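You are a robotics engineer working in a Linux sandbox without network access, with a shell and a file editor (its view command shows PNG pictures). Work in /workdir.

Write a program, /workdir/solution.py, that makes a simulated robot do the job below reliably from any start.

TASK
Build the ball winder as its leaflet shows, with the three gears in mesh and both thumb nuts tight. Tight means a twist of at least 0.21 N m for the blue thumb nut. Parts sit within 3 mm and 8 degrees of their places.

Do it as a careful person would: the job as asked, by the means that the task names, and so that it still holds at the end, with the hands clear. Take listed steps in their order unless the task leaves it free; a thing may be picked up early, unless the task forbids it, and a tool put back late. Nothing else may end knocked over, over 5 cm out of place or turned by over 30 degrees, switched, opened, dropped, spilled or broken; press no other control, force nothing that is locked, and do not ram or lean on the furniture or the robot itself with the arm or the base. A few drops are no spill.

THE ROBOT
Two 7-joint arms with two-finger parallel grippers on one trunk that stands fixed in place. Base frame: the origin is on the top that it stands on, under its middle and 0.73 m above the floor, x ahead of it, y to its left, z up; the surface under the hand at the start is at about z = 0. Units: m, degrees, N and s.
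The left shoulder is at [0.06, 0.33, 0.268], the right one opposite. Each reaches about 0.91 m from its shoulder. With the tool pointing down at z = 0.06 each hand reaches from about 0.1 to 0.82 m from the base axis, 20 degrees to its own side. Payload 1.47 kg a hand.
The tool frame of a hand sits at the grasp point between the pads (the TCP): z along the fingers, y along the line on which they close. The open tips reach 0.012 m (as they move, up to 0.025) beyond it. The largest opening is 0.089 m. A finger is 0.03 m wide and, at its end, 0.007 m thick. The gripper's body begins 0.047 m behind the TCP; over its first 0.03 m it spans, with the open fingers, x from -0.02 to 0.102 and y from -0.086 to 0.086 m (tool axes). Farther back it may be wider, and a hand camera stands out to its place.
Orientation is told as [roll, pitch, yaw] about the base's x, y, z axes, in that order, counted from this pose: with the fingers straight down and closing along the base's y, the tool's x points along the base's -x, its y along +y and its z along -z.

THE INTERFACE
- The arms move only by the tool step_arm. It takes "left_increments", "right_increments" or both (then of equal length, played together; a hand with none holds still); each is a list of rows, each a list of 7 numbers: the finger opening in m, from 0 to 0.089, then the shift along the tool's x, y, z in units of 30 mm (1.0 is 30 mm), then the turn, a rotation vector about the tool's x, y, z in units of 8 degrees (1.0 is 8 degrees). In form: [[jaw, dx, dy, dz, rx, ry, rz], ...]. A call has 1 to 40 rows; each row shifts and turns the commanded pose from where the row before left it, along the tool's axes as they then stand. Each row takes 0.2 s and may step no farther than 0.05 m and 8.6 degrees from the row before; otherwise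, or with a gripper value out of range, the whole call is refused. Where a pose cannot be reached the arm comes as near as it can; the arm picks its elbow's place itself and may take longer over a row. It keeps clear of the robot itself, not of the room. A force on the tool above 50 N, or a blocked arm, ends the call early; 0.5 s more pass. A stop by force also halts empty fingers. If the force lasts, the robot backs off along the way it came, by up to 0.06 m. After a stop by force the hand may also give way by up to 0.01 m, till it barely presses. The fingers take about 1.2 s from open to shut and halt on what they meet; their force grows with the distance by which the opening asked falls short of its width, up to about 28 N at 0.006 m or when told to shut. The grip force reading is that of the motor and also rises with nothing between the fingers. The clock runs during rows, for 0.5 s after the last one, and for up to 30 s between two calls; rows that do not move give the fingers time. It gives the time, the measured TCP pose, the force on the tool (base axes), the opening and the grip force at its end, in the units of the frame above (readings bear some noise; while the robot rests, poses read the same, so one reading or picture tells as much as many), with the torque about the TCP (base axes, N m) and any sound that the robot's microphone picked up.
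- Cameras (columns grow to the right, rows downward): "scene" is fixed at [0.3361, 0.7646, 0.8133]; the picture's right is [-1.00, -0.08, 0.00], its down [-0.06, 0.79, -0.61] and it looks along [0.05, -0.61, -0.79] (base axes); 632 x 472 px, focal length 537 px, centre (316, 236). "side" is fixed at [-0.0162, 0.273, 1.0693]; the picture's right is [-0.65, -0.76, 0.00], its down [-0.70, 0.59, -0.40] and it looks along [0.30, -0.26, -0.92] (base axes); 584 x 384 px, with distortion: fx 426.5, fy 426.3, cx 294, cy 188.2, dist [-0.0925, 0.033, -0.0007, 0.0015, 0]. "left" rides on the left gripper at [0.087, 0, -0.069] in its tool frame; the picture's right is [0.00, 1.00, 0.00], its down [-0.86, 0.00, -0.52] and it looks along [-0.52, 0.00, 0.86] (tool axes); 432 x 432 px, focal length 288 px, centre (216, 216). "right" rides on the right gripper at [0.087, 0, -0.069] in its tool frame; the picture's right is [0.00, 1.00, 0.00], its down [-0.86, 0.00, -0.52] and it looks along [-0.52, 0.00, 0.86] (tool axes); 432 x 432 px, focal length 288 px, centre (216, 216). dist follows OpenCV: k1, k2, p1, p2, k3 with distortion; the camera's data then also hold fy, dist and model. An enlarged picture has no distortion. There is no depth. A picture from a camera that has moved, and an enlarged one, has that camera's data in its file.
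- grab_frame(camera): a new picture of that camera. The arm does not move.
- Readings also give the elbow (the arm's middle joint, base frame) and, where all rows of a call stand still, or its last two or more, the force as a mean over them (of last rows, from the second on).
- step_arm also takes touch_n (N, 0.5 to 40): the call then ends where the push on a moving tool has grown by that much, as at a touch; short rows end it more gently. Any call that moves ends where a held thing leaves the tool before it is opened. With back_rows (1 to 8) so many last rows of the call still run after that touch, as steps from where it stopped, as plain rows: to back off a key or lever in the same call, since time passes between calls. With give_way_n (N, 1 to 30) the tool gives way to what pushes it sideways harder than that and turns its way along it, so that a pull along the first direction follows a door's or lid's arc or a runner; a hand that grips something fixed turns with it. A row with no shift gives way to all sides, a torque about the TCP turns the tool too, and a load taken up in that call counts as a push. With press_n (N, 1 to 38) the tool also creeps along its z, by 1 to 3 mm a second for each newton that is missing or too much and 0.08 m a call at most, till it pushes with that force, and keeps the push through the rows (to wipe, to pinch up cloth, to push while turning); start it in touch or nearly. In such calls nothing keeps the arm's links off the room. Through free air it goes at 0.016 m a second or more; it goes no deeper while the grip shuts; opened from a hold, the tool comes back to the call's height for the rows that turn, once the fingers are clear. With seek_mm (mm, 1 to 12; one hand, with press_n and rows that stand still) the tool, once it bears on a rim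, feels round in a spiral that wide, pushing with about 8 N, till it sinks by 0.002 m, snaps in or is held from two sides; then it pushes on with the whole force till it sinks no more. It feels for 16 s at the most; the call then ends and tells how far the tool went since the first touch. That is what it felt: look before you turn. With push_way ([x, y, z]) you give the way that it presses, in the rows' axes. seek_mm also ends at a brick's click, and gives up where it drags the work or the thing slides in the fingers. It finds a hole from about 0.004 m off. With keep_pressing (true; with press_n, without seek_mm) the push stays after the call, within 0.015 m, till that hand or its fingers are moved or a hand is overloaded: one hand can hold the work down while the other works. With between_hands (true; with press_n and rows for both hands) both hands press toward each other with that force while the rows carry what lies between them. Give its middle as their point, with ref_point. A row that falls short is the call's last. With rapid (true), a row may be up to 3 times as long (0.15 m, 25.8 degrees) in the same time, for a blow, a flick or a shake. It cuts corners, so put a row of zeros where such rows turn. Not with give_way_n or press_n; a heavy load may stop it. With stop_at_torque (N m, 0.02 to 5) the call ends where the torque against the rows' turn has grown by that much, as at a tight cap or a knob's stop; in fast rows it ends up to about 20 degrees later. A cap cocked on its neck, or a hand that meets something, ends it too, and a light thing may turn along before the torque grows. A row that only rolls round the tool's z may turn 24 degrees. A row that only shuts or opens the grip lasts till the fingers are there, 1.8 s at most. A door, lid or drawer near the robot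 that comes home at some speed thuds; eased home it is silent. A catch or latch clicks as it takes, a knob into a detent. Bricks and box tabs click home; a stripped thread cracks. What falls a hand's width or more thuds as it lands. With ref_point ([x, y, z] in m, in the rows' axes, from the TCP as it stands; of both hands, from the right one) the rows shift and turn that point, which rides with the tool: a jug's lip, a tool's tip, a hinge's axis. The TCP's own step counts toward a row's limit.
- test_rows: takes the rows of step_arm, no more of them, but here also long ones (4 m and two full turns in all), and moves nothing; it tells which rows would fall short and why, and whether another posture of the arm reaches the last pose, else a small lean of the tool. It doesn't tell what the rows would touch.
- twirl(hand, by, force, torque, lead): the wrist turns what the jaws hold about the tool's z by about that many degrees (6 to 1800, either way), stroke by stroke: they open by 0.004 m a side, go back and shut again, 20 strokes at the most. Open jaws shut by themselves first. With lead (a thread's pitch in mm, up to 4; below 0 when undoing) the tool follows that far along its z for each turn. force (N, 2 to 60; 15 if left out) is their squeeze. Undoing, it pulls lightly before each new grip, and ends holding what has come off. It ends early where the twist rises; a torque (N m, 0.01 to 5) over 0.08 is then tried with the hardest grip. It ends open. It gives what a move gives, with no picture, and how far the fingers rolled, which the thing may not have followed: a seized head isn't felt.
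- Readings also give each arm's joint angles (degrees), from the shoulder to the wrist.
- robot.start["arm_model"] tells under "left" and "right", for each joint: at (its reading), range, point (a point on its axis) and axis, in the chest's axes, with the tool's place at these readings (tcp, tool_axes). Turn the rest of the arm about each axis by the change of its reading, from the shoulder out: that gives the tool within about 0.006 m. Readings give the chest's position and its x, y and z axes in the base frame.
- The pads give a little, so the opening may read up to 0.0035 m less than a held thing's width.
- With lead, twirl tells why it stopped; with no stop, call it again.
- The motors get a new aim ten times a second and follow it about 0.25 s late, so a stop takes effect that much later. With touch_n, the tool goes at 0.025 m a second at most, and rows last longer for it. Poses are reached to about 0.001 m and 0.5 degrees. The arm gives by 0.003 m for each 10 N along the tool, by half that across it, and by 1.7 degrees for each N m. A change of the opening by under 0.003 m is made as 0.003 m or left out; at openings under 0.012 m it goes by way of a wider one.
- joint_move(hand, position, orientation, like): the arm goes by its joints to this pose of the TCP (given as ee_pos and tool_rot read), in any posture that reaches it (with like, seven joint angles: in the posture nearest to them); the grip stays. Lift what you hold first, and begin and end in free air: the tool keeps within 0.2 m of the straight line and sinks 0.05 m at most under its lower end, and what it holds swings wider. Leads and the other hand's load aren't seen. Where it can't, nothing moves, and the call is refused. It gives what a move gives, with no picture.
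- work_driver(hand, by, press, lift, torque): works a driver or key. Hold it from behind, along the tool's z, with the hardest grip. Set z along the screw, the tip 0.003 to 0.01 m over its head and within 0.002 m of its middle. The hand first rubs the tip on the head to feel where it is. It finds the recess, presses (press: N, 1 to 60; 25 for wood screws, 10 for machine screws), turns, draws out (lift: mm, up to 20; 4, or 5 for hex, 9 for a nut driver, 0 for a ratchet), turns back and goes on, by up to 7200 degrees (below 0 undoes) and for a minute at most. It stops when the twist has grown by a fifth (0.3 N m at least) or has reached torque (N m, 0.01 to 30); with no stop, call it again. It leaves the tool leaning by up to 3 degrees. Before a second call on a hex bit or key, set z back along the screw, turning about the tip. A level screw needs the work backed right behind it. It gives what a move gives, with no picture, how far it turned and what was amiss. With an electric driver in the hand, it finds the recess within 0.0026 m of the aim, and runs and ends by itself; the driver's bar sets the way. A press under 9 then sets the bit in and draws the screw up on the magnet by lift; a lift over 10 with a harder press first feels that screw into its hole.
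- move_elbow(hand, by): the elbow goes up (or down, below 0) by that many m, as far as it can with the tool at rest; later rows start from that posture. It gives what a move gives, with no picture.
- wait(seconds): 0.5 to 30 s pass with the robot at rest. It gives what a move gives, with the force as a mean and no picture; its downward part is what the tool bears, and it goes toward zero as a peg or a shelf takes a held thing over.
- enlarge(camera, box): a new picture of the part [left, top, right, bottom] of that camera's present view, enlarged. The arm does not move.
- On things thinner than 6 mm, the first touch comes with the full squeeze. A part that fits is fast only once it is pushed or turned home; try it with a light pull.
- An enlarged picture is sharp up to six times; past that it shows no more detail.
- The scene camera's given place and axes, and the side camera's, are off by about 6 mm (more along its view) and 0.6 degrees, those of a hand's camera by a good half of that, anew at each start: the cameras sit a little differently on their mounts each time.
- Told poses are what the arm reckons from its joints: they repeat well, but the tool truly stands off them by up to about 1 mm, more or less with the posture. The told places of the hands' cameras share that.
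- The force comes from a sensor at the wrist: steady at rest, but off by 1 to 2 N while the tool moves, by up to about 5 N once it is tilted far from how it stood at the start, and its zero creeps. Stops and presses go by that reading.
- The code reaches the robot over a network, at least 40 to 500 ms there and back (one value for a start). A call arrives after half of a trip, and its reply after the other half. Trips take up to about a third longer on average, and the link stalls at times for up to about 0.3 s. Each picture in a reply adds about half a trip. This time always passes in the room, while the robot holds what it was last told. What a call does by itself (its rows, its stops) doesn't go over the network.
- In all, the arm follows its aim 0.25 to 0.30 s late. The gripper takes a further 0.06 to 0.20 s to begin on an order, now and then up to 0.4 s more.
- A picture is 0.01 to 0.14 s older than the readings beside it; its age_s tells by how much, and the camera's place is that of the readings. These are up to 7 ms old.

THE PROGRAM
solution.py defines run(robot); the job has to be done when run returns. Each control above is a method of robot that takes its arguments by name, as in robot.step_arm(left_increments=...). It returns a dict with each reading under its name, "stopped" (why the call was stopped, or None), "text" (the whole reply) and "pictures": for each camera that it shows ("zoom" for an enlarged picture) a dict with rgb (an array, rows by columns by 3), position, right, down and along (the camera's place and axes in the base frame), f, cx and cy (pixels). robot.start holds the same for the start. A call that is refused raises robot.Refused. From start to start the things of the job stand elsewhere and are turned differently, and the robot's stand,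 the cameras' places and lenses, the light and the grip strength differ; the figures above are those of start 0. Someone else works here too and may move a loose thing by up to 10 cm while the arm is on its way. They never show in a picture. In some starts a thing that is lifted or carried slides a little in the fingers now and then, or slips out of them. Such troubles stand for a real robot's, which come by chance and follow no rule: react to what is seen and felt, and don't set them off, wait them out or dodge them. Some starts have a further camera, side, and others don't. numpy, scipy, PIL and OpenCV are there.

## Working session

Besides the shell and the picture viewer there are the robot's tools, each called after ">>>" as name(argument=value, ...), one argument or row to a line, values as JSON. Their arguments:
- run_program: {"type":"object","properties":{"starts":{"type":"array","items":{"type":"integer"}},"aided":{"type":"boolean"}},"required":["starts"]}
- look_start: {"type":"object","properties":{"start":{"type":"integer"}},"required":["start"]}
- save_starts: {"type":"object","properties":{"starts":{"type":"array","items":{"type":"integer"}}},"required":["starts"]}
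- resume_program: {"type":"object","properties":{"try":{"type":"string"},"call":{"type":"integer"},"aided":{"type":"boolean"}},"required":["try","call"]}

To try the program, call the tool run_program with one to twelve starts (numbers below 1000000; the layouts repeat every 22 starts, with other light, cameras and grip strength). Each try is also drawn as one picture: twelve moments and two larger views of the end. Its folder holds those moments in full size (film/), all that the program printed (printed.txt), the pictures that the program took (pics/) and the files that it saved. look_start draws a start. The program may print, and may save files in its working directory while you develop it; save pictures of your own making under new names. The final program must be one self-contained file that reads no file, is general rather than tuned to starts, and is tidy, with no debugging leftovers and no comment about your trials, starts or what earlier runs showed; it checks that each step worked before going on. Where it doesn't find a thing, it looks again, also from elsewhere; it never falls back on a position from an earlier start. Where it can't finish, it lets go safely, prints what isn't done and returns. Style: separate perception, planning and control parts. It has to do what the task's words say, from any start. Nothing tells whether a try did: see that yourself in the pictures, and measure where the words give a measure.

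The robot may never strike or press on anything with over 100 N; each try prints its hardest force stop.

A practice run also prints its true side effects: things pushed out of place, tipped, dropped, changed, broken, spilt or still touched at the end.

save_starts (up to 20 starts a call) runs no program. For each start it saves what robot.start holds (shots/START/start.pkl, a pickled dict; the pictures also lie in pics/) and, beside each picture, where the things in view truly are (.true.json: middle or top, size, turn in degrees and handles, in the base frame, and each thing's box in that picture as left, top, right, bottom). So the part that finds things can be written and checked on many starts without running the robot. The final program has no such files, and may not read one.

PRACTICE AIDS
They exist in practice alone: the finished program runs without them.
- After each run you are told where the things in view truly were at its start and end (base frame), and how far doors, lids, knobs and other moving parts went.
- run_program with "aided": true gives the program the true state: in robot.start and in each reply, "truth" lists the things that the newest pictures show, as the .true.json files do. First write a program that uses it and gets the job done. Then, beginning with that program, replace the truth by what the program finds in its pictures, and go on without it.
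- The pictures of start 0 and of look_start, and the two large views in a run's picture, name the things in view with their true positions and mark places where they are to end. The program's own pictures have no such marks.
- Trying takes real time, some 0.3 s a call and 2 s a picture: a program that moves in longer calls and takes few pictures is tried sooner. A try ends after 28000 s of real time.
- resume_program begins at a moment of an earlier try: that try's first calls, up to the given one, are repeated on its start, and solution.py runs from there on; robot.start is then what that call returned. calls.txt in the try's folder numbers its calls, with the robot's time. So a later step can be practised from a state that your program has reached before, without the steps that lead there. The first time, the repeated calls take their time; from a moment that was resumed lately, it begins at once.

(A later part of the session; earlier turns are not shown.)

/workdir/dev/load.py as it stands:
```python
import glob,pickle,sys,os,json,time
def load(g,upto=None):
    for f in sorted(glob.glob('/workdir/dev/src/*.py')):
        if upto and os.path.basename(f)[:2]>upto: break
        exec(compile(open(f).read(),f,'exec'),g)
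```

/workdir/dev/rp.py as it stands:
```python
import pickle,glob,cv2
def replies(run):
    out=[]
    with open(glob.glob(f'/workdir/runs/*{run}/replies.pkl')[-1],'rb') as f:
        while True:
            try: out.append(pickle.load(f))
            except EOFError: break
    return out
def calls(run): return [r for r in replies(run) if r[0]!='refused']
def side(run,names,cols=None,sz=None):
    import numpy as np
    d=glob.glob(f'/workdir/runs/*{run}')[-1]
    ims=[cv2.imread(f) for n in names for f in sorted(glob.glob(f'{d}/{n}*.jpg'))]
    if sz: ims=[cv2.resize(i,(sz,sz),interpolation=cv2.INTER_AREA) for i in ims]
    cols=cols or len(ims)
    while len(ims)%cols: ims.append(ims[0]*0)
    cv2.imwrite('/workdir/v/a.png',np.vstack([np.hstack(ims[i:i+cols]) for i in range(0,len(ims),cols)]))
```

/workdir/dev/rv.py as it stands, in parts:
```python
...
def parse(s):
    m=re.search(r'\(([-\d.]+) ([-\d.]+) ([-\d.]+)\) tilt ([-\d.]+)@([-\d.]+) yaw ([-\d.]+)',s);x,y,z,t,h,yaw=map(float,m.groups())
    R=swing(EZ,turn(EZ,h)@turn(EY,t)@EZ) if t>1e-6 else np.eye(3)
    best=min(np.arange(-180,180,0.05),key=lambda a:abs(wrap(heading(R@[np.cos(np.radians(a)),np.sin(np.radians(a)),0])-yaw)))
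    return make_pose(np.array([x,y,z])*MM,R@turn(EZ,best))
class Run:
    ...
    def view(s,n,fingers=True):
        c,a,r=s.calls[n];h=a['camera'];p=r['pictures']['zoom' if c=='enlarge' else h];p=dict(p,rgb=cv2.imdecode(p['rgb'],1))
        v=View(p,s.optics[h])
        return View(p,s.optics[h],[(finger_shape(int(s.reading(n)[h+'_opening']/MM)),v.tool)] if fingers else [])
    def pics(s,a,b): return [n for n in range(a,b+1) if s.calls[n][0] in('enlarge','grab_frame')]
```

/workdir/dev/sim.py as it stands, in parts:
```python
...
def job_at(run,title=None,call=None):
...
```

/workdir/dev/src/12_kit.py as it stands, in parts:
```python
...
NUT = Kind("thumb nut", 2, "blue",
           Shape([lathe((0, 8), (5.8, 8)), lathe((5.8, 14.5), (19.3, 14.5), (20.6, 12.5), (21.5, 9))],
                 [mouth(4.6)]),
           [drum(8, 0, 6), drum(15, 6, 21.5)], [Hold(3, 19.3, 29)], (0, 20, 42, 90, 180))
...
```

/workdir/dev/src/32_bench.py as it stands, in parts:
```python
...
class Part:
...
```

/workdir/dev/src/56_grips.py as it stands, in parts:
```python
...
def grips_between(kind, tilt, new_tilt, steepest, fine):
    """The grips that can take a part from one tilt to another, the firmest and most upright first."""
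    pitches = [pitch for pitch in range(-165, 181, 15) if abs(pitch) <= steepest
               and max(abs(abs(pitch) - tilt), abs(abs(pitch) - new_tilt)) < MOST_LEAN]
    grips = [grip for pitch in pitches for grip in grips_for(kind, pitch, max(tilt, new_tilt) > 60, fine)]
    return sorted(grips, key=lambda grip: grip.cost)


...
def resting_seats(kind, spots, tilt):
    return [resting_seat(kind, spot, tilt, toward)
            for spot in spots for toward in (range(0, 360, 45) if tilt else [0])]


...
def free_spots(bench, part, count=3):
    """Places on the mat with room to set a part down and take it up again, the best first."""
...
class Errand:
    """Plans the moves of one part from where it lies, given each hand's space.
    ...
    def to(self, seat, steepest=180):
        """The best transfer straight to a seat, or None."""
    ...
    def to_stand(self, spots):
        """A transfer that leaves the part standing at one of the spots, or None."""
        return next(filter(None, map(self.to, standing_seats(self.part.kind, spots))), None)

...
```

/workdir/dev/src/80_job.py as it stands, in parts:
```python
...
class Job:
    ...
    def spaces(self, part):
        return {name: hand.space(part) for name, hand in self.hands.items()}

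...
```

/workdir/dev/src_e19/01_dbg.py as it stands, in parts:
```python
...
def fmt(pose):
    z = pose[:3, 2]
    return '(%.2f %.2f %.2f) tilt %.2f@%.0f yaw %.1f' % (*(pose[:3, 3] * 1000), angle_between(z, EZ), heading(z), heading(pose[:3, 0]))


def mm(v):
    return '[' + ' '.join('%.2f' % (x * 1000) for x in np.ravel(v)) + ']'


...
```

```bash
cd /workdir/runs; sed -n '/#476 INJECT/,/#640/p' 033_start59/notes.txt | cut -c1-210 | head -60; echo; sed -n '/#529 INJECT/,/#665/p' 033_start57/notes.txt | cut -c1-210 | head -50
```

```text
#476 INJECT drop washer (356.21 27.55 162.55) tilt 0.20@25 yaw -45.1
#478 TROUBLE the washer slipped from the fingers
#489 on seat washer score 0.40 support 0.33 (0.19 -1.13 12.66) tilt 14.26@33 yaw -0.8
#489 search washer
#500    candidate 0.10 (363.98 9.89 51.25) tilt 21.13@-138 yaw -2.2 
#500    candidate 0.00 (225.33 24.11 9.30) tilt 0.00@0 yaw 0.0 
#500    candidate 0.19 (325.45 14.43 48.51) tilt 34.92@18 yaw 21.8 GUISE
#511 study washer 3 score 0.35 support 0.54 (325.45 14.43 48.51) tilt 34.92@18 yaw 21.8 -> (326.96 12.25 46.25) tilt 77.68@14 yaw 104.7
#513 plan washer on the idler axle right direct cost 1.3 (0.00 0.00 21.44) tilt 180.00@0 yaw -15.0
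#519 remeasure washer 1 score 0.69 0.75 support 0.65 0.76 (225.20 130.21 17.49) tilt 0.05@-28 yaw 0.0 -> (223.92 129.88 16.28) tilt 0.00@145 yaw 0.0 OK
#522 remeasure washer 2 score 0.73 0.72 support 0.67 0.64 (223.92 129.88 16.28) tilt 0.00@145 yaw 0.0 -> (223.84 129.65 16.77) tilt 3.13@172 yaw 0.0 OK
#525 gripped washer True opening 24.9 of 26.0 (0.34 -0.15 21.89) tilt 179.88@89 yaw -15.2 F [0.5 0.9 1.3]
#528 in hand washer support 0.87 (0.62 -0.39 -0.04) tilt 3.29@-19 yaw 0.1
#533 sight support 0.66 [-0.09 -0.98 -0.32] sd [0.06 0.07 0.12]
#534 in hand washer support 0.82 (0.15 -0.03 0.19) tilt 0.08@100 yaw 0.0
#535 lined up (-0.37 0.03 15.47) tilt 0.11@154 yaw 0.0 F [0.5 0.6 0.9]
#536 slid (0.60 0.43 2.57) tilt 0.22@-175 yaw 0.0 dF [-0.5  0.   3.8] 
#538 in hand washer support 0.82 (0.14 -0.05 0.13) tilt 0.13@177 yaw 0.1
#538    left (0.87 0.36 2.71) tilt 0.49@-170 yaw 0.1
#543 seated washer 1 score 0.26 support 0.69 (-1.02 -0.80 0.93) tilt 0.41@-10 yaw 0.0
#543 ===== washer on the crank axle
#558 study washer 3 score 0.29 support 0.71 (326.96 12.25 46.25) tilt 77.68@14 yaw 104.7 -> (347.04 -7.82 51.36) tilt 113.24@69 yaw 158.7
#558 TROUBLE there is no way to take the washer
#558 search washer
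#570    candidate 0.09 (356.25 7.20 48.69) tilt 20.73@-94 yaw -0.5 
#570    candidate 0.00 (19.73 -26.50 8.00) tilt 0.00@0 yaw 0.0 
#577    candidate 0.22 (581.93 24.97 13.44) tilt 18.66@0 yaw 0.0 
#591 study washer 3 score 0.10 support 0.16 (581.93 24.97 13.44) tilt 18.66@0 yaw 0.0 -> (577.66 13.44 35.79) tilt 83.43@173 yaw 167.3
#591    candidate 0.17 (581.26 11.39 13.47) tilt 19.28@-0 yaw -0.0 
#599    candidate 0.22 (581.93 24.97 13.44) tilt 18.66@0 yaw 0.0 
#599    candidate 0.09 (355.96 6.87 48.81) tilt 21.37@-91 yaw -0.1 
#607    candidate 0.22 (581.93 24.97 13.44) tilt 18.66@0 yaw 0.0 
#607    candidate 0.09 (355.96 6.87 48.81) tilt 21.37@-91 yaw -0.1 
#609 POSTURE [  63.    3.  -24.  115.    8.   81. -103.] [  51.    2.  -12.  115.    8.   81. -103.]
#627    candidate 0.22 (581.93 24.97 13.44) tilt 18.66@0 yaw 0.0 
#627    candidate 0.17 (581.33 11.38 12.59) tilt 18.82@0 yaw 0.0 
#627    candidate 0.26 (142.65 664.08 -0.22) tilt 0.01@78 yaw 167.4 GUISE
#639 study washer 3 score 0.10 support 0.23 (142.65 664.08 -0.22) tilt 0.01@78 yaw 167.4 -> (143.50 661.43 -3.38) tilt 0.43@-36 yaw -179.2
#639    candidate 0.24 (576.70 -3.92 7.58) tilt 17.68@-180 yaw 89.6 GUISE
#647 POSTURE [-10.   2.  46. 108.  16.  56.  39.] [-20.   2.  56. 108.  15.  56.  40.]
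#656 study washer 3 score 0.27 support 0.81 (576.70 -3.92 7.58) tilt 17.68@-180 yaw 89.6 -> (568.16 -9.61 35.41) tilt 168.48@-1 yaw 86.1
#688    candidate 0.22 (581.93 24.97 13.44) tilt 18.66@0 yaw 0.0 
#688    candidate 0.17 (580.07 -80.19 11.48) tilt 18.01@-0 yaw -0.0 
#700 study washer 3 score 0.24 support 0.35 (580.07 -80.19 11.48) tilt 18.01@-0 yaw -0.0 -> (574.07 -82.50 11.62) tilt 50.93@3 yaw 18.0
#700    candidate 0.26 (142.65 664.08 -0.22) tilt 0.01@78 yaw 167.4 GUISE
#700    candidate 0.24 (577.77 -4.43 7.24) tilt 20.24@180 yaw 90.2 GUISE
#724    candidate 0.17 (580.07 -80.19 11.48) tilt 18.01@-0 yaw -0.0 
#724    candidate 0.16 (581.19 11.44 12.31) tilt 18.75@0 yaw 0.0 
#724    candidate 0.26 (142.65 664.08 -0.22) tilt 0.01@78 yaw 167.4 GUISE
#724    candidate 0.22 (576.93 4.97 7.59) tilt 18.08@-180 yaw 89.7 GUISE
#725 POSTURE [ 45.  -2. -19. 112.  10.  81. -98.] [ 56.  -2. -31. 112.  10.  81. -98.]
#752    candidate 0.17 (580.07 -80.19 11.48) tilt 18.01@-0 yaw -0.0 
#752    candidate 0.16 (581.19 11.44 12.31) tilt 18.75@0 yaw 0.0 
#752    candidate 0.37 (3.35 42.29 -0.29) tilt 0.01@-133 yaw 136.7 GUISE
#773 study washer 3 score 0.21 support 0.67 (3.35 42.29 -0.29) tilt 0.01@-133 yaw 136.7 -> (-21.78 50.37 8.40) tilt 66.86@-36 yaw -6.6
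#773    candidate 0.26 (142.65 664.08 -0.22) tilt 0.01@78 yaw 167.4 GUISE
#796    candidate 0.14 (579.91 28.11 22.52) tilt 20.06@2 yaw -0.0 
#796    candidate 0.06 (356.09 6.98 48.66) tilt 19.81@-93 yaw -0.3 
#796    candidate 0.37 (3.35 42.29 -0.29) tilt 0.01@-133 yaw 136.7 GUISE
#796    candidate 0.23 (782.57 544.42 0.57) tilt 43.89@180 yaw -90.1 GUISE

#529 INJECT drop thumb nut (523.78 -115.35 160.90) tilt 0.57@114 yaw -0.0
#531 TROUBLE the thumb nut slipped from the fingers
#531 search thumb nut
#532 POSTURE [ 11.  -1.   8. 124.   1.  57. 139.] [ 22.  -1.  -3. 124.   1.  56. 139.]
#543    candidate 0.64 (477.38 -86.65 8.67) tilt 0.03@27 yaw -0.0 
#554 study thumb nut 3 score 0.79 support 0.65 (477.38 -86.65 8.67) tilt 0.03@27 yaw -0.0 -> (477.05 -86.96 31.12) tilt 179.73@129 yaw 0.0
#556 plan thumb nut on the idler axle left direct cost 0.2 (0.00 0.00 29.34) tilt 180.00@0 yaw 180.0
#559 POSTURE [23.  2.  7. 99.  4. 82. -8.] [11.  2. 19. 99.  4. 82. -8.]
#565 remeasure thumb nut 1 score 0.83 0.83 support 0.71 0.71 (311.94 -228.85 9.15) tilt 0.01@-99 yaw -0.0 -> (311.28 -229.41 9.73) tilt 0.00@-0 yaw 0.0 OK
#568 remeasure thumb nut 2 score 0.82 0.80 support 0.69 0.67 (311.28 -229.41 9.73) tilt 0.00@-0 yaw 0.0 -> (311.16 -229.47 9.86) tilt 0.00@2 yaw 0.0 OK
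#571 gripped thumb nut True opening 30.0 of 29.0 (0.19 -0.07 29.94) tilt 179.90@180 yaw 180.0 F [0.2 0.4 0.9]
#574 in hand thumb nut support 0.73 (-0.21 -0.06 -0.90) tilt 0.58@-55 yaw 0.0
#580 sight support 0.61 [-0.33 -1.01 0.40] sd [0.07 0.09 0.15]
#581 in hand thumb nut support 0.71 (0.10 -0.12 0.01) tilt 0.40@117 yaw -0.0
#582 lined up (-0.05 -0.07 16.48) tilt 0.29@-157 yaw -0.0 F [0.5 0.3 0.5]
#583 slid (-0.01 -0.21 10.38) tilt 0.29@-157 yaw -0.0 dF [-0.5  0.3  0.4] stopped in row 8 (
#584    pressed (354.30 26.00 99.50) tilt 179.58@-16 yaw -60.9 [4.4 0.4 7. ] None
#585    eased (354.30 26.10 99.50) tilt 179.50@-24 yaw -61.0 [0.5 0.9 0.7] None
#585 sought (0.39 -0.42 5.98) tilt 0.66@16 yaw -0.9 dF [0.  0.6 0.2] 
#587 in hand thumb nut support 0.69 (0.20 0.02 0.54) tilt 0.43@-168 yaw 0.0
#587    left (0.55 -0.44 6.52) tilt 0.21@-1 yaw -0.8
#588 twirl (0.56 -0.84 3.43) tilt 1.14@51 yaw -0.5 None
#590 twirl (1.19 -1.11 0.22) tilt 0.82@103 yaw -0.8 None
#592 twirl (1.04 -1.11 -0.89) tilt 0.39@-62 yaw 73.3 the twist at the wrist rose to the torque asked for
#597 seated thumb nut 1 score 0.75 support 0.81 (-0.12 0.58 0.31) tilt 0.67@74 yaw -0.0
#597 ===== thumb nut on the crank axle
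#610 study thumb nut 3 score 0.78 support 0.64 (477.05 -86.96 31.12) tilt 179.73@129 yaw 0.0 -> (477.10 -86.75 31.66) tilt 179.27@-89 yaw 0.0
#610 TROUBLE there is no way to take the thumb nut
#621 study thumb nut 3 score 0.78 support 0.65 (477.10 -86.75 31.66) tilt 179.27@-89 yaw 0.0 -> (477.11 -86.89 31.33) tilt 179.84@-155 yaw 0.0
#621 SHOVE thumb nut right (467.71 -50.27 39.76) tilt 160.00@-45 yaw 30.9 [ 0.5  -0.87  0.  ] [27.50 -47.63 0.00]
#626    met (472.40 -57.20 39.40) tilt 160.13@-45 yaw 30.8 [0.7 0.7 0.2] None
#627    shoved (498.90 -105.10 39.80) tilt 160.16@-45 yaw 30.8 [0.6 0.5 0.2] None
#629 TROUBLE there is no way to take the thumb nut
#629 search thumb nut
#639 POSTURE [ 31.  -3.  -9. 126.  -1.  57.  83.] [ 18.  -3.   3. 126.  -0.  57.  82.]
#642    candidate 0.64 (504.09 -134.90 8.65) tilt 0.01@-82 yaw 0.0 
#654 study thumb nut 3 score 0.77 support 0.62 (504.09 -134.90 8.65) tilt 0.01@-82 yaw 0.0 -> (504.25 -134.94 31.27) tilt 179.52@-37 yaw 0.0
#664 study thumb nut 3 score 0.78 support 0.63 (504.25 -134.94 31.27) tilt 179.52@-37 yaw 0.0 -> (504.17 -135.05 31.16) tilt 179.74@-131 yaw -0.0
#664 TROUBLE there is no way to take the thumb nut
#675 study thumb nut 3 score 0.77 support 0.62 (504.17 -135.05 31.16) tilt 179.74@-131 yaw -0.0 -> (504.49 -134.91 31.45) tilt 179.46@-92 yaw -0.0
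#675 SHOVE thumb nut right (510.71 -99.72 38.15) tilt 180.00@0 yaw -100.0 [-0.17 -0.98  0.  ] [-9.55 -54.16 0.00]
#682    met (509.20 -108.60 37.40) tilt 179.78@-73 yaw -100.0 [0.4 0.2 0.6] None
#683    shoved (499.70 -162.40 37.50) tilt 179.86@-55 yaw -100.0 [0.7 0.4 0.4] None
#685 TROUBLE there is no way to take the thumb nut
#685 search thumb nut
#696    candidate 0.78 (494.84 -194.22 6.07) tilt 10.01@103 yaw 0.6 
#707 study thumb nut 3 score 0.79 support 0.64 (494.84 -194.22 6.07) tilt 10.01@103 yaw 0.6 -> (494.27 -191.88 31.02) tilt 179.54@-35 yaw 0.5
#718 study thumb nut 3 score 0.76 support 0.60 (494.27 -191.88 31.02) tilt 179.54@-35 yaw 0.5 -> (494.26 -192.08 31.49) tilt 179.59@-47 yaw 0.5
#718 TROUBLE there is no way to take the thumb nut
#726 study thumb nut 3 score 0.77 support 0.62 (494.26 -192.08 31.49) tilt 179.59@-47 yaw 0.5 -> (494.39 -192.18 31.33) tilt 179.65@-126 yaw 0.5
```

```bash
cd /workdir/dev; cat rv.py sim.py; ls ../runs/033_start59 | awk '/^o0(48|49|50|51|53|54)/'; cat mont.py
```

```text
# rebuild the Views of a run from replies.pkl
from load import *; load(globals()); exec(open('/workdir/dev/dbg.py').read())
import rp,re
np.set_printoptions(precision=2,suppress=True,linewidth=170)
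def parse(s):
    m=re.search(r'\(([-\d.]+) ([-\d.]+) ([-\d.]+)\) tilt ([-\d.]+)@([-\d.]+) yaw ([-\d.]+)',s);x,y,z,t,h,yaw=map(float,m.groups())
    R=swing(EZ,turn(EZ,h)@turn(EY,t)@EZ) if t>1e-6 else np.eye(3)
    best=min(np.arange(-180,180,0.05),key=lambda a:abs(wrap(heading(R@[np.cos(np.radians(a)),np.sin(np.radians(a)),0])-yaw)))
    return make_pose(np.array([x,y,z])*MM,R@turn(EZ,best))
class Run:
    def __init__(s,run):
        s.dir=glob.glob(f'/workdir/runs/*{run}')[-1]; s.calls=rp.calls(run); s.notes=open(s.dir+'/notes.txt').read().splitlines()
        s.optics={}
        if os.path.exists(s.dir+'/optics.pkl'):
            for h,(m,g,b) in pickle.load(open(s.dir+'/optics.pkl','rb')).items(): s.optics[h]=Optics(m,g,b)
        else:
          for l in s.notes:
            if ' calibrated ' in l:
                h=l.split()[2];a,b=re.findall(r'\([^)]*\) tilt \S+ yaw \S+',l);s.optics[h]=Optics(parse(b),np.ones(3),parse(a))
    def reading(s,n):
        while 'left_ee_pos' not in s.calls[n][2]: n-=1
        return s.calls[n][2]
    def view(s,n,fingers=True):
        c,a,r=s.calls[n];h=a['camera'];p=r['pictures']['zoom' if c=='enlarge' else h];p=dict(p,rgb=cv2.imdecode(p['rgb'],1))
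        v=View(p,s.optics[h])
        return View(p,s.optics[h],[(finger_shape(int(s.reading(n)[h+'_opening']/MM)),v.tool)] if fingers else [])
    def pics(s,a,b): return [n for n in range(a,b+1) if s.calls[n][0] in('enlarge','grab_frame')]
# a Job with the state of a recorded run at some step, for offline planning
from load import *; load(globals()); exec(open('/workdir/dev/dbg.py').read())
import rp,re,rv
np.set_printoptions(precision=2,suppress=True,linewidth=170)
KN={k.name:k for k in KINDS}
def trace(*a): pass
def note(*a): print('   ',*a)
def job_at(run,title=None,call=None):
    R=rv.Run(run)
    class Rob: start=R.calls[0][2]
    job=Job(Rob());b=job.bench;b.base=R.optics['right'].base
    for h in HANDS: job.hands[h].optics=R.optics[h]
    steps={s.title:s for s in STEPS};cur=None;last=None
    for l in R.notes:
        n=int(l.split()[0][1:])
        if call and n>call: break
        m=re.match(r'#\d+ stock (.*?) ([\d.]+) (\(.*)',l)
        if m and float(m[2])>0.3: b.parts.append(Part(KN[m[1]],rv.parse(m[3])))
        m=re.match(r'#\d+ (?:remeasure|study) ([a-z ]*?) \d .*-> (\(.*)',l)
        if m and 'UNSURE' not in l:
            p=rv.parse(m[2]);c=b.of_kind(KN[m[1]],'loose')
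            if c: last=min(c,key=lambda q:distance(q.pose[:3,3],p[:3,3]));last.pose=p
        m=re.match(r'#\d+ ===== (.*)',l)
        if m:
            if cur: last.pose=cur.seat(b).poses[0];last.state='fitted'
            cur=steps[m[1]]
            if m[1]==title: break
    job.rig.readings=R.reading(n)
    for h in job.hands.values(): h.aim=h.tool
    return job,cur
o0511_study0.jpg
o0511_study1.jpg
o0511_study2.jpg
o0519_loose.jpg
o0533_sight.jpg
o0534_held.jpg
o0538_held.jpg
o0543_seated.jpg
import pickle, numpy as np, cv2, sys
def load(n): return pickle.load(open(f'/workdir/shots/{n}/start.pkl','rb'))
for k in range(0,24,6):
    ims=[]
    for n in range(k,k+6):
        s=load(n); im=s['pictures']['scene']['rgb'].copy()
        im=cv2.resize(im,(632,472))
        cv2.putText(im,str(n),(10,30),0,1,(255,0,0),2)
        ims.append(im)
    m=np.vstack([np.hstack(ims[:3]),np.hstack(ims[3:])])
    cv2.imwrite(f'/workdir/v/scene_{k}.png',m[...,::-1])
for n in range(40):
    s=load(n); print(n,{c:(p['rgb'].shape[:2],p['f'],np.round(p['position'],2).tolist(),'dist' in p) for c,p in s['pictures'].items()}, s['chest position'])
```

```bash
cd /workdir/dev; cat > t70.py <<'E'
import rv,cv2,numpy as np
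R=rv.Run('033_start59')
ns=R.pics(478,512)[:2]+R.pics(505,512)[-2:]+R.pics(533,543)[-2:]
print(ns)
ims=[cv2.resize(R.view(n).rgb[...,::-1],(432,432)) for n in ns]
cv2.imwrite('m.png',np.vstack([np.hstack(ims[:3]),np.hstack(ims[3:6])]))
E
python3 t70.py
```

```text
[486, 489, 507, 511, 538, 543]
```

View /workdir/dev/m.png

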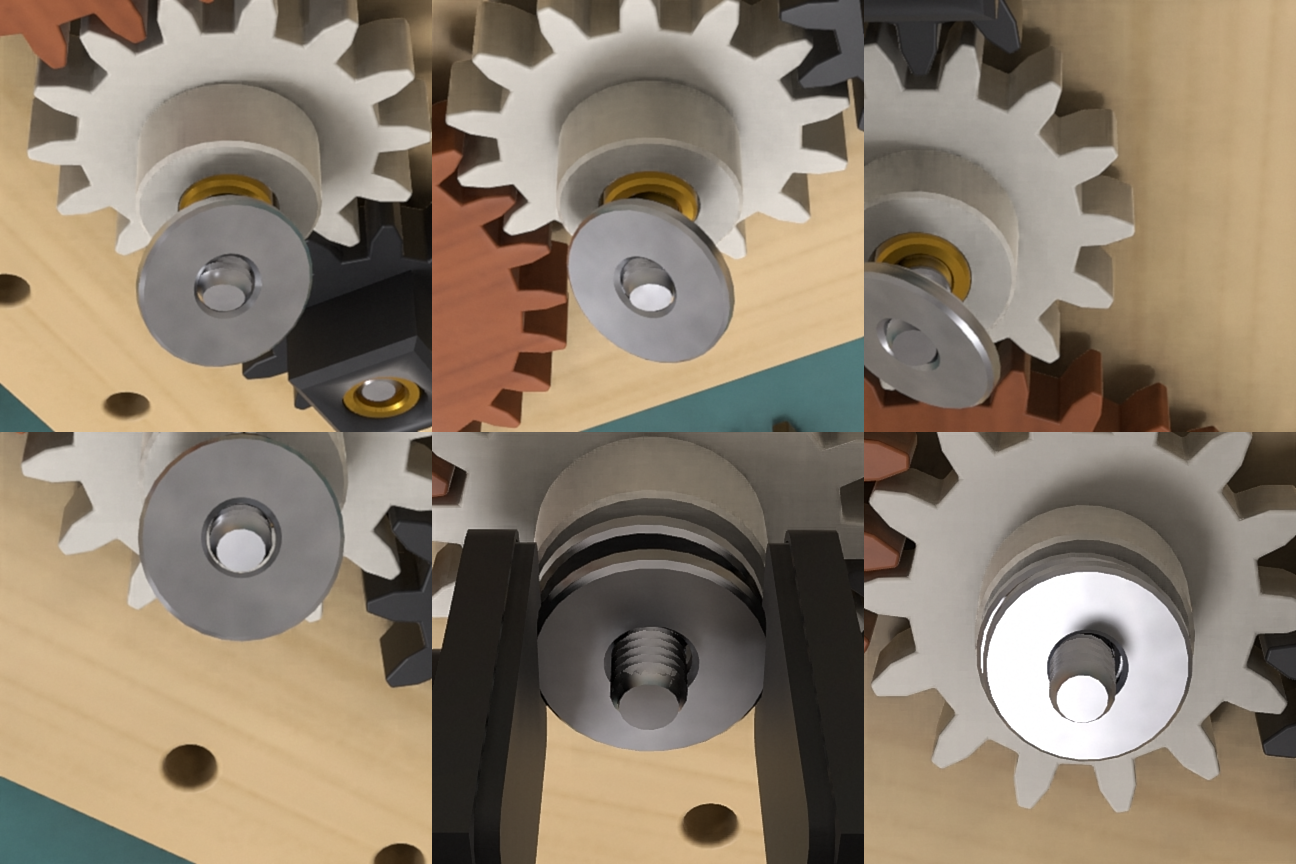

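```bash
cd /workdir/dev; cat src/24_fit.py src/30_find.py
```

```text
def twisted(twist):
    """The pose that a shift, twist[:3], and a rotation vector, twist[3:], lead to."""
    return make_pose(twist[:3], rotation(twist[3:]))


WOBBLE = 0.5 * MM           # how far the tool stands off its told pose, posture by posture
MOUNT_SPREAD = np.array([3 * MM, 3 * MM, 6 * MM, 0.006, 0.006, 0.006])


def spread(sideways, upward, tilt, spin):
    """How far a pose may be off, along and about its own axes, in mm and degrees."""
    return np.concatenate([np.array([sideways, sideways, upward]) * MM, np.radians([tilt, tilt, spin])])


class Fit:
    """Brings a shape's edges onto the edges in some views, by least squares.

    The doubt holds along and about the axes of a frame, by default at the
    shape's middle.  Riders are further (shape, pose) pairs that move with it.
    Besides the pose the fit finds each view's wobble and, when calibrating, a
    correction to the mount of the camera that took the views.
    """

    def __init__(self, shape, pose, views, doubt, screens=(), frame=None, riders=(),
                 wobble=WOBBLE, calibrating=False):
        self.pieces, self.views = [(shape, pose), *riders], views
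        self.frame = pose @ make_pose(shape.middle) if frame is None else frame
        self.screens = [[screens_before(view, *piece, [*screens, *self.pieces[:i], *self.pieces[i + 1:]], doubt[0])
                         for i, piece in enumerate(self.pieces)] for view in views]
        mount = MOUNT_SPREAD if calibrating else np.zeros(6)
        self.prior = np.maximum(np.concatenate([doubt, mount, np.full(3 * len(views), wobble)]), 1e-7) ** -2.0
        self.values = np.zeros(len(self.prior))
        self.support = self.seen = 0.0

    @property
    def motion(self):
        return self.frame @ twisted(self.values[:6]) @ inverse(self.frame)

    @property
    def pose(self):
        return self.motion @ self.pieces[0][1]

    @property
    def mount_change(self):
        return twisted(self.values[6:12])

    def motion_in(self, number):
        """How the shape seems to have moved, as seen in one of the views."""
        camera = self.views[number].pose
        wobbled = shifted(self.motion, self.values[12 + 3 * number:15 + 3 * number])
        return camera @ inverse(self.mount_change) @ inverse(camera) @ wobbled

    def _edges(self, body=None):
        """For each view and piece: the edges expected, the pixels per metre there, and their rows."""
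        for number, (view, screens) in enumerate(zip(self.views, self.screens)):
            for (shape, pose), before in zip(self.pieces, screens):
                edges = expected_edges(view, body or shape, self.motion_in(number) @ pose, before)
                if len(edges.points) >= 5:
                    yield view, edges, view.scale(edges.points.mean(0)), self._rows(number, edges)

    def search(self, limits):
        """Try a grid of motions within these limits, and take the one that meets the most edges."""
        lever = np.repeat([1, self.pieces[0][0].reach], 3)
        counts = np.ceil(limits * lever / (0.3 * MM))
        while np.prod(2 * counts + 1) > 5000:
            counts = np.ceil(counts * 0.9 - 0.5).clip(counts > 0)
        grid = np.array(list(itertools.product(*(np.arange(-n, n + 1) * limit / max(n, 1)
                                                 for n, limit in zip(counts, limits)))), np.float32)
        tolerance = 0.6 * (limits * lever / np.maximum(counts, 1)).max()
        votes = np.zeros(len(grid))
        for view, edges, scale, rows in self._edges():
            moves = rows[:, :6].astype(np.float32) @ grid.T
            offsets, _, _, strength = edge_profiles(view, edges, float(np.abs(moves).max()) + 2)
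            step = offsets[1] - offsets[0]
            blur = np.hypot(tolerance * scale, 0.7) / step
            met = cv2.GaussianBlur(edge_quality(strength), (int(2.5 * blur) * 2 + 1, 1), blur) * blur
            index = ((moves - offsets[0]) / step + 0.5).astype(np.int32)
            share = edges.weights / scale * np.where(edges.outline, 1, 0.6)
            votes += share @ np.take_along_axis(np.minimum(met, 0.4), index, axis=1)
        votes *= 1 - 0.04 * ((grid / np.maximum(limits, 1e-9)) ** 2).sum(1)
        self.values[:6] += grid[votes.argmax()] * (votes.max() > 0)
        return self

    def refine(self, *reaches_mm, colour=None, body=None):
        """One step for each reach, the distance within which edges are looked for.

        With a colour, only the outline counts; with a body, only that piece of the shape.
        """
        for reach in reaches_mm:
            normal, pull = np.diag(self.prior), -self.prior * self.values
            matched = self.seen = 0.0
            for view, edges, scale, rows in self._edges(body):
                pixels = max(2.0, reach * MM * scale)
                offsets, confidence = find_edges(view, edges, pixels, colour)
                weights = edge_weights(edges, offsets, confidence, pixels)
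                normal += rows.T @ (rows * weights[:, None])
                pull += rows.T @ (weights * offsets)
                share = edges.weights / scale * np.where(edges.outline, 1, 0.3)
                met = confidence * np.exp(-0.5 * (offsets / (0.6 + 0.15 * MM * scale)) ** 2)
                matched += share @ met
                self.seen += share @ np.where(edges.plain, 1, np.sqrt(met))
            self.values = self.values + np.linalg.solve(normal, pull)
            self.support = matched / max(self.seen, 1e-9)
            self.errors = np.sqrt(np.diag(np.linalg.inv(normal)))  #DBG
        return self

    def _rows(self, number, edges):
        """How each edge sample moves in a view as each of the values changes."""
        view = self.views[number]
        slopes, own, camera = edge_gradients(view, edges), self.frame[:3, :3], view.pose[:3, :3]
        pivot = self.frame[:3, 3] + own @ self.values[:3]
        rows = np.zeros((len(slopes), len(self.values)))
        rows[:, :12] = np.hstack([slopes @ own, np.cross(edges.points - pivot, slopes) @ own,
                                  -slopes @ camera, -np.cross(edges.points - view.eye, slopes) @ camera])
        rows[:, 12 + 3 * number:15 + 3 * number] = slopes
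        return rows


GOOD_SCORE, FAIR_SCORE = 0.45, 0.3


@dataclass
class Sighting:
    """A pose that explains some pictures, and how well it does, from 0 to 1."""
    pose: np.ndarray
    score: float
    support: float = 0.0        # the share of its edges that the pictures show


def resting_turns(kind, tilt):
    """Orientations in which the part may lie with its axis tilted this much."""
    headings = (0,) if tilt in (0, 180) else range(0, 360, 18 if tilt > 30 else 45)
    if kind.teeth:
        spins = np.linspace(0, 360 / kind.teeth, 6 if tilt == 0 else 3 if tilt < 30 else 1, endpoint=False)
    else:
        spins = np.arange(0, max(kind.period, 1), 15 if tilt < 30 else 90)
    return [turn(EZ, h) @ turn(EY, tilt) @ turn(EZ, spin - h * (tilt < 30))
            for h in headings for spin in spins]


class SilhouetteSearch:
    """Slides a part's silhouette over the patches of its colour round a place in several views."""
    CELL = 1.2 * MM

    def __init__(self, kind, place, radius, views, screens, ground):
        self.shape, self.body, self.place, self.ground = kind.shape, kind.body, place, ground
        self.half = int(1.4 * kind.body.reach / self.CELL)
        self.slack = int((1.3 * radius + 0.02 + 0.6 * kind.body.reach) / self.CELL)
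        steps = np.arange(-radius, radius + MM, 1.5 * MM)
        self.grid = np.array(list(itertools.product(place[0] + steps, place[1] + steps,
                                                    np.array(kind.perches) * MM)))
        self.patches = [self._patch(view, kind.colour, screens) for view in views]

    def _patch(self, view, colour, screens):
        zoom = 1 / (view.scale(self.place) * self.CELL)
        evidence = (view.likeness(colour) - 0.5) * view.free(screens, self.ground(self.place))
        evidence = cv2.GaussianBlur(evidence, (0, 0), 0.4 / zoom)
        side = 2 * (self.half + self.slack) + 1
        corner = side // 2 - zoom * view.project(self.place)
        return view, zoom, cv2.warpAffine(evidence, np.column_stack([zoom * np.eye(2), corner]), (side, side))

    def best_pose(self, matrix):
        """The best resting pose with this orientation, and its evidence."""
        corners = (self.body.corners - self.body.middle) @ matrix.T
        feet = (self.shape.corners - self.body.middle) @ matrix.T
        feet = feet[feet[:, 2] < feet[:, 2].min() + BOARD_LEVEL]
        feet = feet[::len(feet) // 60 + 1]
        heights = (self.ground(self.grid[:, None] + feet) - feet[:, 2]).max(1)
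        middles = self.grid + heights[:, None] * EZ
        reference = np.append(self.place[:2], np.median(heights))
        total = np.zeros(len(middles))
        for view, zoom, patch in self.patches:
            pixels = (view.project(reference + corners) - view.project(reference)) * zoom + self.half
            stamp = np.zeros((2 * self.half + 1,) * 2, np.uint8)
            for solid in np.split(pixels, np.cumsum([len(s) for s in self.body.solids[:-1]])):
                paint_hull(stamp, solid)
            sums = cv2.matchTemplate(patch, stamp.astype(np.float32), cv2.TM_CCORR)
            at = (view.project(middles) - view.project(self.place)) * zoom + self.slack
            at = np.clip(at.round().astype(int), 0, 2 * self.slack)
            total += sums[at[:, 1], at[:, 0]]
        best = total.argmax()
        return make_pose(middles[best] - matrix @ self.body.middle, matrix), total[best]


def edge_support(shape, pose, views, screens):
    return Fit(shape, pose, views, spread(1, 1, 1, 1), screens).refine(0.5).support


def colour_share(kind, pose, views, screens):
    """How much of the part's silhouette has its colour, and how much of a band around it."""
    inside, around, ground = [], [], apply(pose, kind.body.corners)[:, 2].min()
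    for view in views:
        free, likeness = view.free(screens, ground), view.likeness(kind.colour)
        covered = view.mask(screens_before(view, kind.shape, pose, screens), 1.5 * MM, ground + 5 * MM)
        body = view.mask([(kind.body, pose)])
        near, far = (view.mask([(kind.shape, pose)], grow) for grow in (1.5 * MM, 5 * MM))
        inside.append(likeness[body & ~covered])
        around.append(likeness[far & ~near & free])
    return tuple(float(np.concatenate(shares + [[0]]).mean()) for shares in (inside, around))


def settle(kind, pose, views, screens, doubt, reach=3.0):
    """Fit a part to the views from a guess that is good to about reach mm, and rate the result."""
    doubt = doubt if kind.period else np.append(doubt[:5], 1e-6)
    coarse, fine = ([r for r in reaches if r <= reach] for reaches in ((5, 4, 3, 2.5, 2), (1, 1, 0.7, 0.5)))
    fit = Fit(kind.shape, pose, views, doubt, screens)
    fit.refine(*coarse, colour=kind.colour, body=kind.body)
    fit.search(np.minimum(2 * doubt, spread(1.5, 1.5, 0, 0))).refine(*fine)
    lying = abs(pose[2, 2]) < 0.5
    for slide in (0, 5, -5, 10, -10)[:5 if lying else 1] if coarse else ():
        if fit.support < 0.55:
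            guess = pose @ make_pose(slide * MM * EZ)
            plain = Fit(kind.shape, guess, views, doubt, screens).refine(*coarse, *fine)
            fit = max(fit, plain, key=lambda f: f.support)
    inside, around = colour_share(kind, fit.pose, views, screens)
    return Sighting(fit.pose, float(np.sqrt(fit.support) * max(inside - around, 0)), fit.support)


def turned_to_marker(kind, pose, views, screens):
    """A gear turned by whole teeth to where the views speak most for its marker, or least against it."""
    def evidence(teeth):
        fit = Fit(kind.marker, spun(pose, pitch * teeth), views, spread(1, 1, 1, 1), screens).refine(0.5)
        return (fit.support - 0.35) * fit.seen - 3 * MM * min(abs(teeth), 3)

    pitch = 360 / kind.teeth
    count = round(kind.period / pitch)
    return spun(pose, pitch * max(np.arange(count) - count // 2, key=evidence))


def settle_turned(kind, pose, views, screens, doubt, reach):
    """Fit a part as settle does; a gear may also have been turned by any angle."""
    found = settle(kind, pose, views, screens, doubt, reach)
    for quarter in (1, -1, 2) if kind.teeth else ():
        if found.support < 0.6:
            other = settle(kind, spun(pose, quarter * 90 / kind.teeth), views, screens, doubt, reach)
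            found = max(found, other, key=lambda sighting: sighting.support)
    if kind.marker and found.score > 0:
        pose = turned_to_marker(kind, found.pose, views, screens)
        found = settle(kind, pose, views, screens, spread(1, 1, 2, 2), 0.7)
    return found


def views_of(place, views, most=4):
    """The views that show a place best, none of them hidden there."""
    def off_centre(view):
        return distance(view.project(place), view.size / 2)

    def shows(view):
        pixel = view.project(place)
        return view.inside(pixel, 4) and not view.hidden[int(pixel[1]), int(pixel[0])]

    return sorted(filter(shows, views), key=off_centre)[:most]


def locate(kind, place, radius, views, screens, ground, tilts=None, sure=0.62):
    """The best explanation of the views by a part that rests round a place, with one of some tilts."""
    search = SilhouetteSearch(kind, place, radius, views, screens, ground)
    guesses = []
    for tilt in tilts or kind.rests:
        ranked = sorted((search.best_pose(m) for m in resting_turns(kind, tilt)), key=lambda g: -g[1])
        lead = ranked[0][0]
        axis = 0 if kind.period == 360 and not kind.teeth else 2
        rivals = [g for g in ranked if angle_between(g[0][:3, axis], lead[:3, axis]) > 70]
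        guesses.append((tilt, ranked[:1] + rivals[:1]))
    most = max(family[0][1] for _, family in guesses)
    best = Sighting(guesses[0][1][0][0], 0.0)
    for tilt, family in guesses:
        doubt = spread(4, 0.5, 0.7, 10) if tilt in (0, 180) else spread(4, 4, 8, 10)
        for pose, evidence in family:
            if evidence > max(0.6 * most - 10, 0):
                found = settle(kind, pose, views, screens, doubt)
                found.score *= 0.75 if found.pose[2, 2] < -0.5 else 1
                best = max(best, found, key=lambda sighting: sighting.score)
        if best.score > sure:
            break
    return settle_turned(kind, best.pose, views, screens, spread(1, 1, 2, 2), 0.7) if kind.marker else best


def fit_in_hand(kind, view, in_hand, depth, screens):
    """The pose of a part between the pads, or None if the view does not show it well enough.

    The pads hold it at a depth along the fingers; it may have slid and turned a little.
    """
    pads, guess = view.tool @ make_pose(depth * EZ), view.tool @ in_hand
    doubt = np.array([1 * MM, 1 * MM, 2 * MM, *np.radians([0.7, 3, 1.5 if kind.period else 0.3])])

    def fit_from(pose, slack=1):
        return Fit(kind.shape, pose, [view], slack * doubt, screens, pads, wobble=0)

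    def nearby(pose):
        return fit_from(pose).search(spread(2, 3, 0, 0)).refine(1, 1, 0.7, 0.5, 0.3)

    def slid(pose):
        return nearby(fit_from(pose, 4).search(np.array([8 * MM, 0, 12 * MM, 0, 0.1, 0])).refine(2, 1.5, 1).pose)

    def tipped(angle):
        return turned(guess, turn(pads[:3, 1], angle), pads[:3, 3])

    spins = [spun(guess, a * 90 / kind.teeth) for a in (1, -1, 2)] if kind.teeth else []
    trials = ([(nearby, pose, 0.75) for pose in (*spins, tipped(4), tipped(-4))]
              + [(slid, pose, 0.58) for pose in (guess, *spins, *map(tipped, (10, -10, 20, -20, 35, -35)))])
    best = nearby(guess)
    for method, pose, enough in trials:
        if best.support < enough:
            fit = method(pose)
            chance = 0.03 + 0.004 * angle_between(fit.pose[:3, 2], best.pose[:3, 2]) + 4 * MM / (fit.seen + MM)
            best = fit if fit.support > best.support + chance else best
    if kind is CRANK_GEAR:
        best = nearby(turned_to_marker(kind, best.pose, [view], screens))
    unscreened = Fit(kind.shape, best.pose, [view], doubt).refine(0.5)
    return best.pose if best.support > 0.4 and best.seen > 0.5 * unscreened.seen else None


class GroundMap:
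    """What the views say about each spot of the bench; ground gives the level under any points."""

    def __init__(self, frame, xs, ys, cell, ground):
        self.cell = cell
        x, y = np.meshgrid(np.arange(*xs, cell), np.arange(*ys, cell), indexing="ij")
        self.points = apply(frame, np.stack([x, y, np.zeros_like(x)], -1))
        self.points[..., 2] = np.maximum(ground(self.points), MAT_LEVEL)

    def likeness(self, material, height, views, screens=()):
        """The mean likeness at a height over the ground, less where few views see a spot, and their number."""
        total, count = np.zeros((2, *self.points.shape[:2]), np.float32)
        for view in views:
            pixels = view.project(self.points + height * EZ)
            inside, likeness = view.inside(pixels), sample(view.likeness(material), pixels)
            for level in np.unique(self.points[inside, 2]):
                free = view.free(screens, level, 2 * MM).astype(np.float32)
                seen = sample(free, pixels) * (inside & (self.points[..., 2] == level))
                total += seen * likeness
                count += seen
        return total / (count + 0.5), count

    def likely_places(self, kind, views, screens):
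        """Places where the colour and size of a patch suit the part, the likeliest first."""
        height = min(kind.body.middle[2], 25 * MM)
        likeness = self.likeness(kind.colour, height, views, screens)[0]
        size = max(kind.body.high[0], 8 * MM) / self.cell
        peaks = cv2.GaussianBlur(likeness, (0, 0), 0.55 * size) - cv2.GaussianBlur(likeness, (0, 0), 1.8 * size)
        while peaks.max() > 0.08:
            index = np.unravel_index(peaks.argmax(), peaks.shape)
            yield self.points[index] + height * EZ
            cv2.circle(peaks, (int(index[1]), int(index[0])), int(size + 6 * MM / self.cell), 0, -1)


def find_base(view):
    """The pose of the board-sized gap in the mat, or None.  The cleats hold the base with its holes to the front."""
    bench = GroundMap(np.eye(4), (0.0, 0.8), (-0.6, 0.6), 4 * MM, lambda points: BOARD_LEVEL)
    mat, seen = bench.likeness("mat", 0, [view])
    evidence = (0.5 - 1.5 * mat) * seen
    spots = np.moveaxis(np.indices((101, 101)) - 50, 0, -1) * bench.cell
    guesses = []
    for yaw in range(-90, 90, 4):
        outside = beyond(BOARD_AREA, make_pose(matrix=turn(EZ, yaw)), np.dstack([spots, 0 * spots[..., 0]]))
        stamp = (outside < 0) - 2.0 * ((outside > 10 * MM) & (outside < 35 * MM))
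        sums = cv2.filter2D(evidence, -1, stamp / np.abs(stamp).sum(), borderType=cv2.BORDER_CONSTANT)
        index = np.unravel_index(sums.argmax(), sums.shape)
        guesses.append((sums[index], yaw, bench.points[index]))
    _, yaw, middle = max(guesses, key=lambda guess: guess[0])
    fit = Fit(BASE_SHAPE, make_pose(middle, turn(EZ, yaw)), [view], spread(10, 8, 0.1, 5))
    if fit.refine(12, 10, 8, 6, 4, colour="mat").refine(3, 2, 1).support < 0.4:
        return None
    return make_pose([*fit.pose[:2, 3], BOARD_LEVEL], turn(EZ, heading(fit.pose[:3, 0])))


def calibrate(optics, views):
    """Fit the base and the camera's mount together.  Returns whether that worked."""
    random = np.random.default_rng(0)
    for attempt in range(8):
        fit = Fit(BASE_SHAPE, optics.base, views, spread(20, 3, 0.1, 5), calibrating=True)
        fit.values[6:9] = random.normal(0, 2 * MM, 3) * (attempt > 0)
        fit.refine(20, 16, 12, 10, 8, 6, 4, 3, colour="mat").refine(2, 2, 1.5, 1, 1, 0.7, 0.5, 0.5)
        if fit.support > 0.65:
            optics.mount_error, optics.base = optics.mount_error @ fit.mount_change, fit.pose
            views = [view.renewed() for view in views]
            optics.balance_on_mat(views)
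            note('axles', edge_support(AXLES_SHAPE, optics.base, views, []), edge_support(AXLES_SHAPE, spun(optics.base, 180), views, []))  #DBG
            return edge_support(AXLES_SHAPE, optics.base, views, []) > 0.3
    return False
```

```bash
cd /workdir/dev; cat t66.py | head -40; cat > t71.py <<'E'
from sim import *
import time
job,cur=job_at('033_start57',title='thumb nut on the crank axle')
b=job.bench
nut=[p for p in b.parts if p.kind is NUT and p.state=='loose'][0]
nut.pose=rv.parse('(477.05 -86.96 31.12) tilt 179.73@129 yaw 0.0')
print([(p.kind.name,p.state,mm(p.pose[:3,3])) for p in b.parts])
seat=cur.seat(b)
spots=free_spots(b,nut);print(spots)
for fine in (False,True):
  e=Errand(job.spaces(nut),nut);e.fine=fine
  for tilt in NUT.lies:
    gs=grips_between(NUT,nut.tilt,tilt,180,fine);print(tilt,len(gs),[fmt(g.tool) for g in gs[:4]])
    t0=time.time()
    tr=[e.to(s) for s in resting_seats(NUT,spots,tilt)]
    print(tilt,[t and round(t.cost,1) for t in tr],time.time()-t0)
    for t in [t for t in tr if t][:4]:
        pose=t.seat.poses[0]
        print(fmt(pose),Errand(e.spaces,Part(NUT,pose)).to_stand(spots[:1]) is not None)
E
python3 t71.py
```

```text
from sim import *
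import sys
CASES={'guide':('031_start4',1171,GUIDE),'head':('031_start44',620,HEAD),'nut':('031_start45',740,NUT),'washer':('031_start50',445,WASHER)}
def setup(name):
    run,call,kind=CASES[name]
    job,cur=job_at(run,call=call);b=job.bench
    print(name,cur.title,[(p.kind.name,fmt(p.pose)) for p in b.of_kind(kind)])
    return job,cur,kind
if __name__=='__main__':
  for name in sys.argv[1:]:
    job,cur,kind=setup(name);b=job.bench
    part=b.of_kind(kind,'loose')[0]
    if name=='washer': b.parts.remove(part);part=Part(WASHER_ON_EDGE,rv.parse('(246.11 210.25 9.01) tilt 0.05@167 yaw 76.50'));b.parts.append(part)
    t=time.time();print([mm(w) for w in ways_out(job.spaces(part)['left'],part)[:14]],time.time()-t)
    tried=[]
    for i in range(3):
        t=time.time();s=plan_shove(job.spaces(part),part,tried)
        print('  ',s and (s.hand,fmt(s.start),np.round(s.approach,2),mm(s.way),np.round(s.posture)),'%.1fs'%(time.time()-t),flush=True)
        if not s: break
        tried.append(s)
[('crank gear', 'fitted', '[354.92 111.01 33.26]'), ('spool disc', 'loose', '[495.84 -342.36 9.43]'), ('idler gear', 'fitted', '[355.02 26.26 33.29]'), ('spool gear', 'fitted', '[355.09 -26.54 33.31]'), ('washer', 'fitted', '[355.02 26.27 63.29]'), ('washer', 'fitted', '[354.91 111.02 63.26]'), ('thumb nut', 'fitted', '[355.02 26.27 62.29]'), ('thumb nut', 'loose', '[477.05 -86.96 31.12]'), ('brass bush', 'fitted', '[355.09 -26.54 29.31]'), ('brass bush', 'fitted', '[355.02 26.26 29.29]'), ('brass bush', 'fitted', '[354.92 111.01 29.26]'), ('spool head', 'loose', '[233.86 -328.20 9.06]'), ('winding spool', 'loose', '[154.20 66.94 15.50]'), ('crank grip', 'loose', '[475.14 74.64 9.31]'), ('tension post', 'loose', '[445.02 -83.53 9.31]'), ('tension post', 'loose', '[384.83 -151.38 9.34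]'), ('wooden stand', 'loose', '[244.63 -271.20 9.33]'), ('wooden stand', 'loose', '[244.61 -201.02 9.36]'), ('yarn guide', 'loose', '[334.99 -341.09 11.24]')]
[array([ 0.37, -0.24,  0.01]), array([0.36, 0.28, 0.01]), array([0.36, 0.38, 0.01])]
42 0 []
42 [None, None, None, None, None, None, None, None, None, None, None, None, None, None, None, None, None, None, None, None, None, None, None, None] 0.034601688385009766
90 80 ['(-14.59 0.00 -8.48) tilt 60.00@0 yaw 0.00', '(14.59 0.00 -8.48) tilt 60.00@180 yaw 0.00', '(-21.32 0.00 7.52) tilt 60.00@0 yaw 0.00', '(-21.32 0.00 5.52) tilt 60.00@0 yaw 0.00']
90 [None, None, None, None, None, None, None, None, None, None, None, None, None, None, None, None, None, None, None, None, None, None, None, None] 6.155582666397095
42 0 []
42 [None, None, None, None, None, None, None, None, None, None, None, None, None, None, None, None, None, None, None, None, None, None, None, None] 0.03451204299926758
90 170 ['(-14.59 0.00 -8.48) tilt 60.00@0 yaw 0.00', '(14.59 0.00 -8.48) tilt 60.00@180 yaw 0.00', '(-21.32 0.00 7.52) tilt 60.00@0 yaw 0.00', '(-21.32 0.00 5.52) tilt 60.00@0 yaw 0.00']
90 [None, None, None, None, None, None, None, None, None, None, None, None, None, None, None, None, None, None, None, None, None, None, None, None] 58.125224351882935
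```

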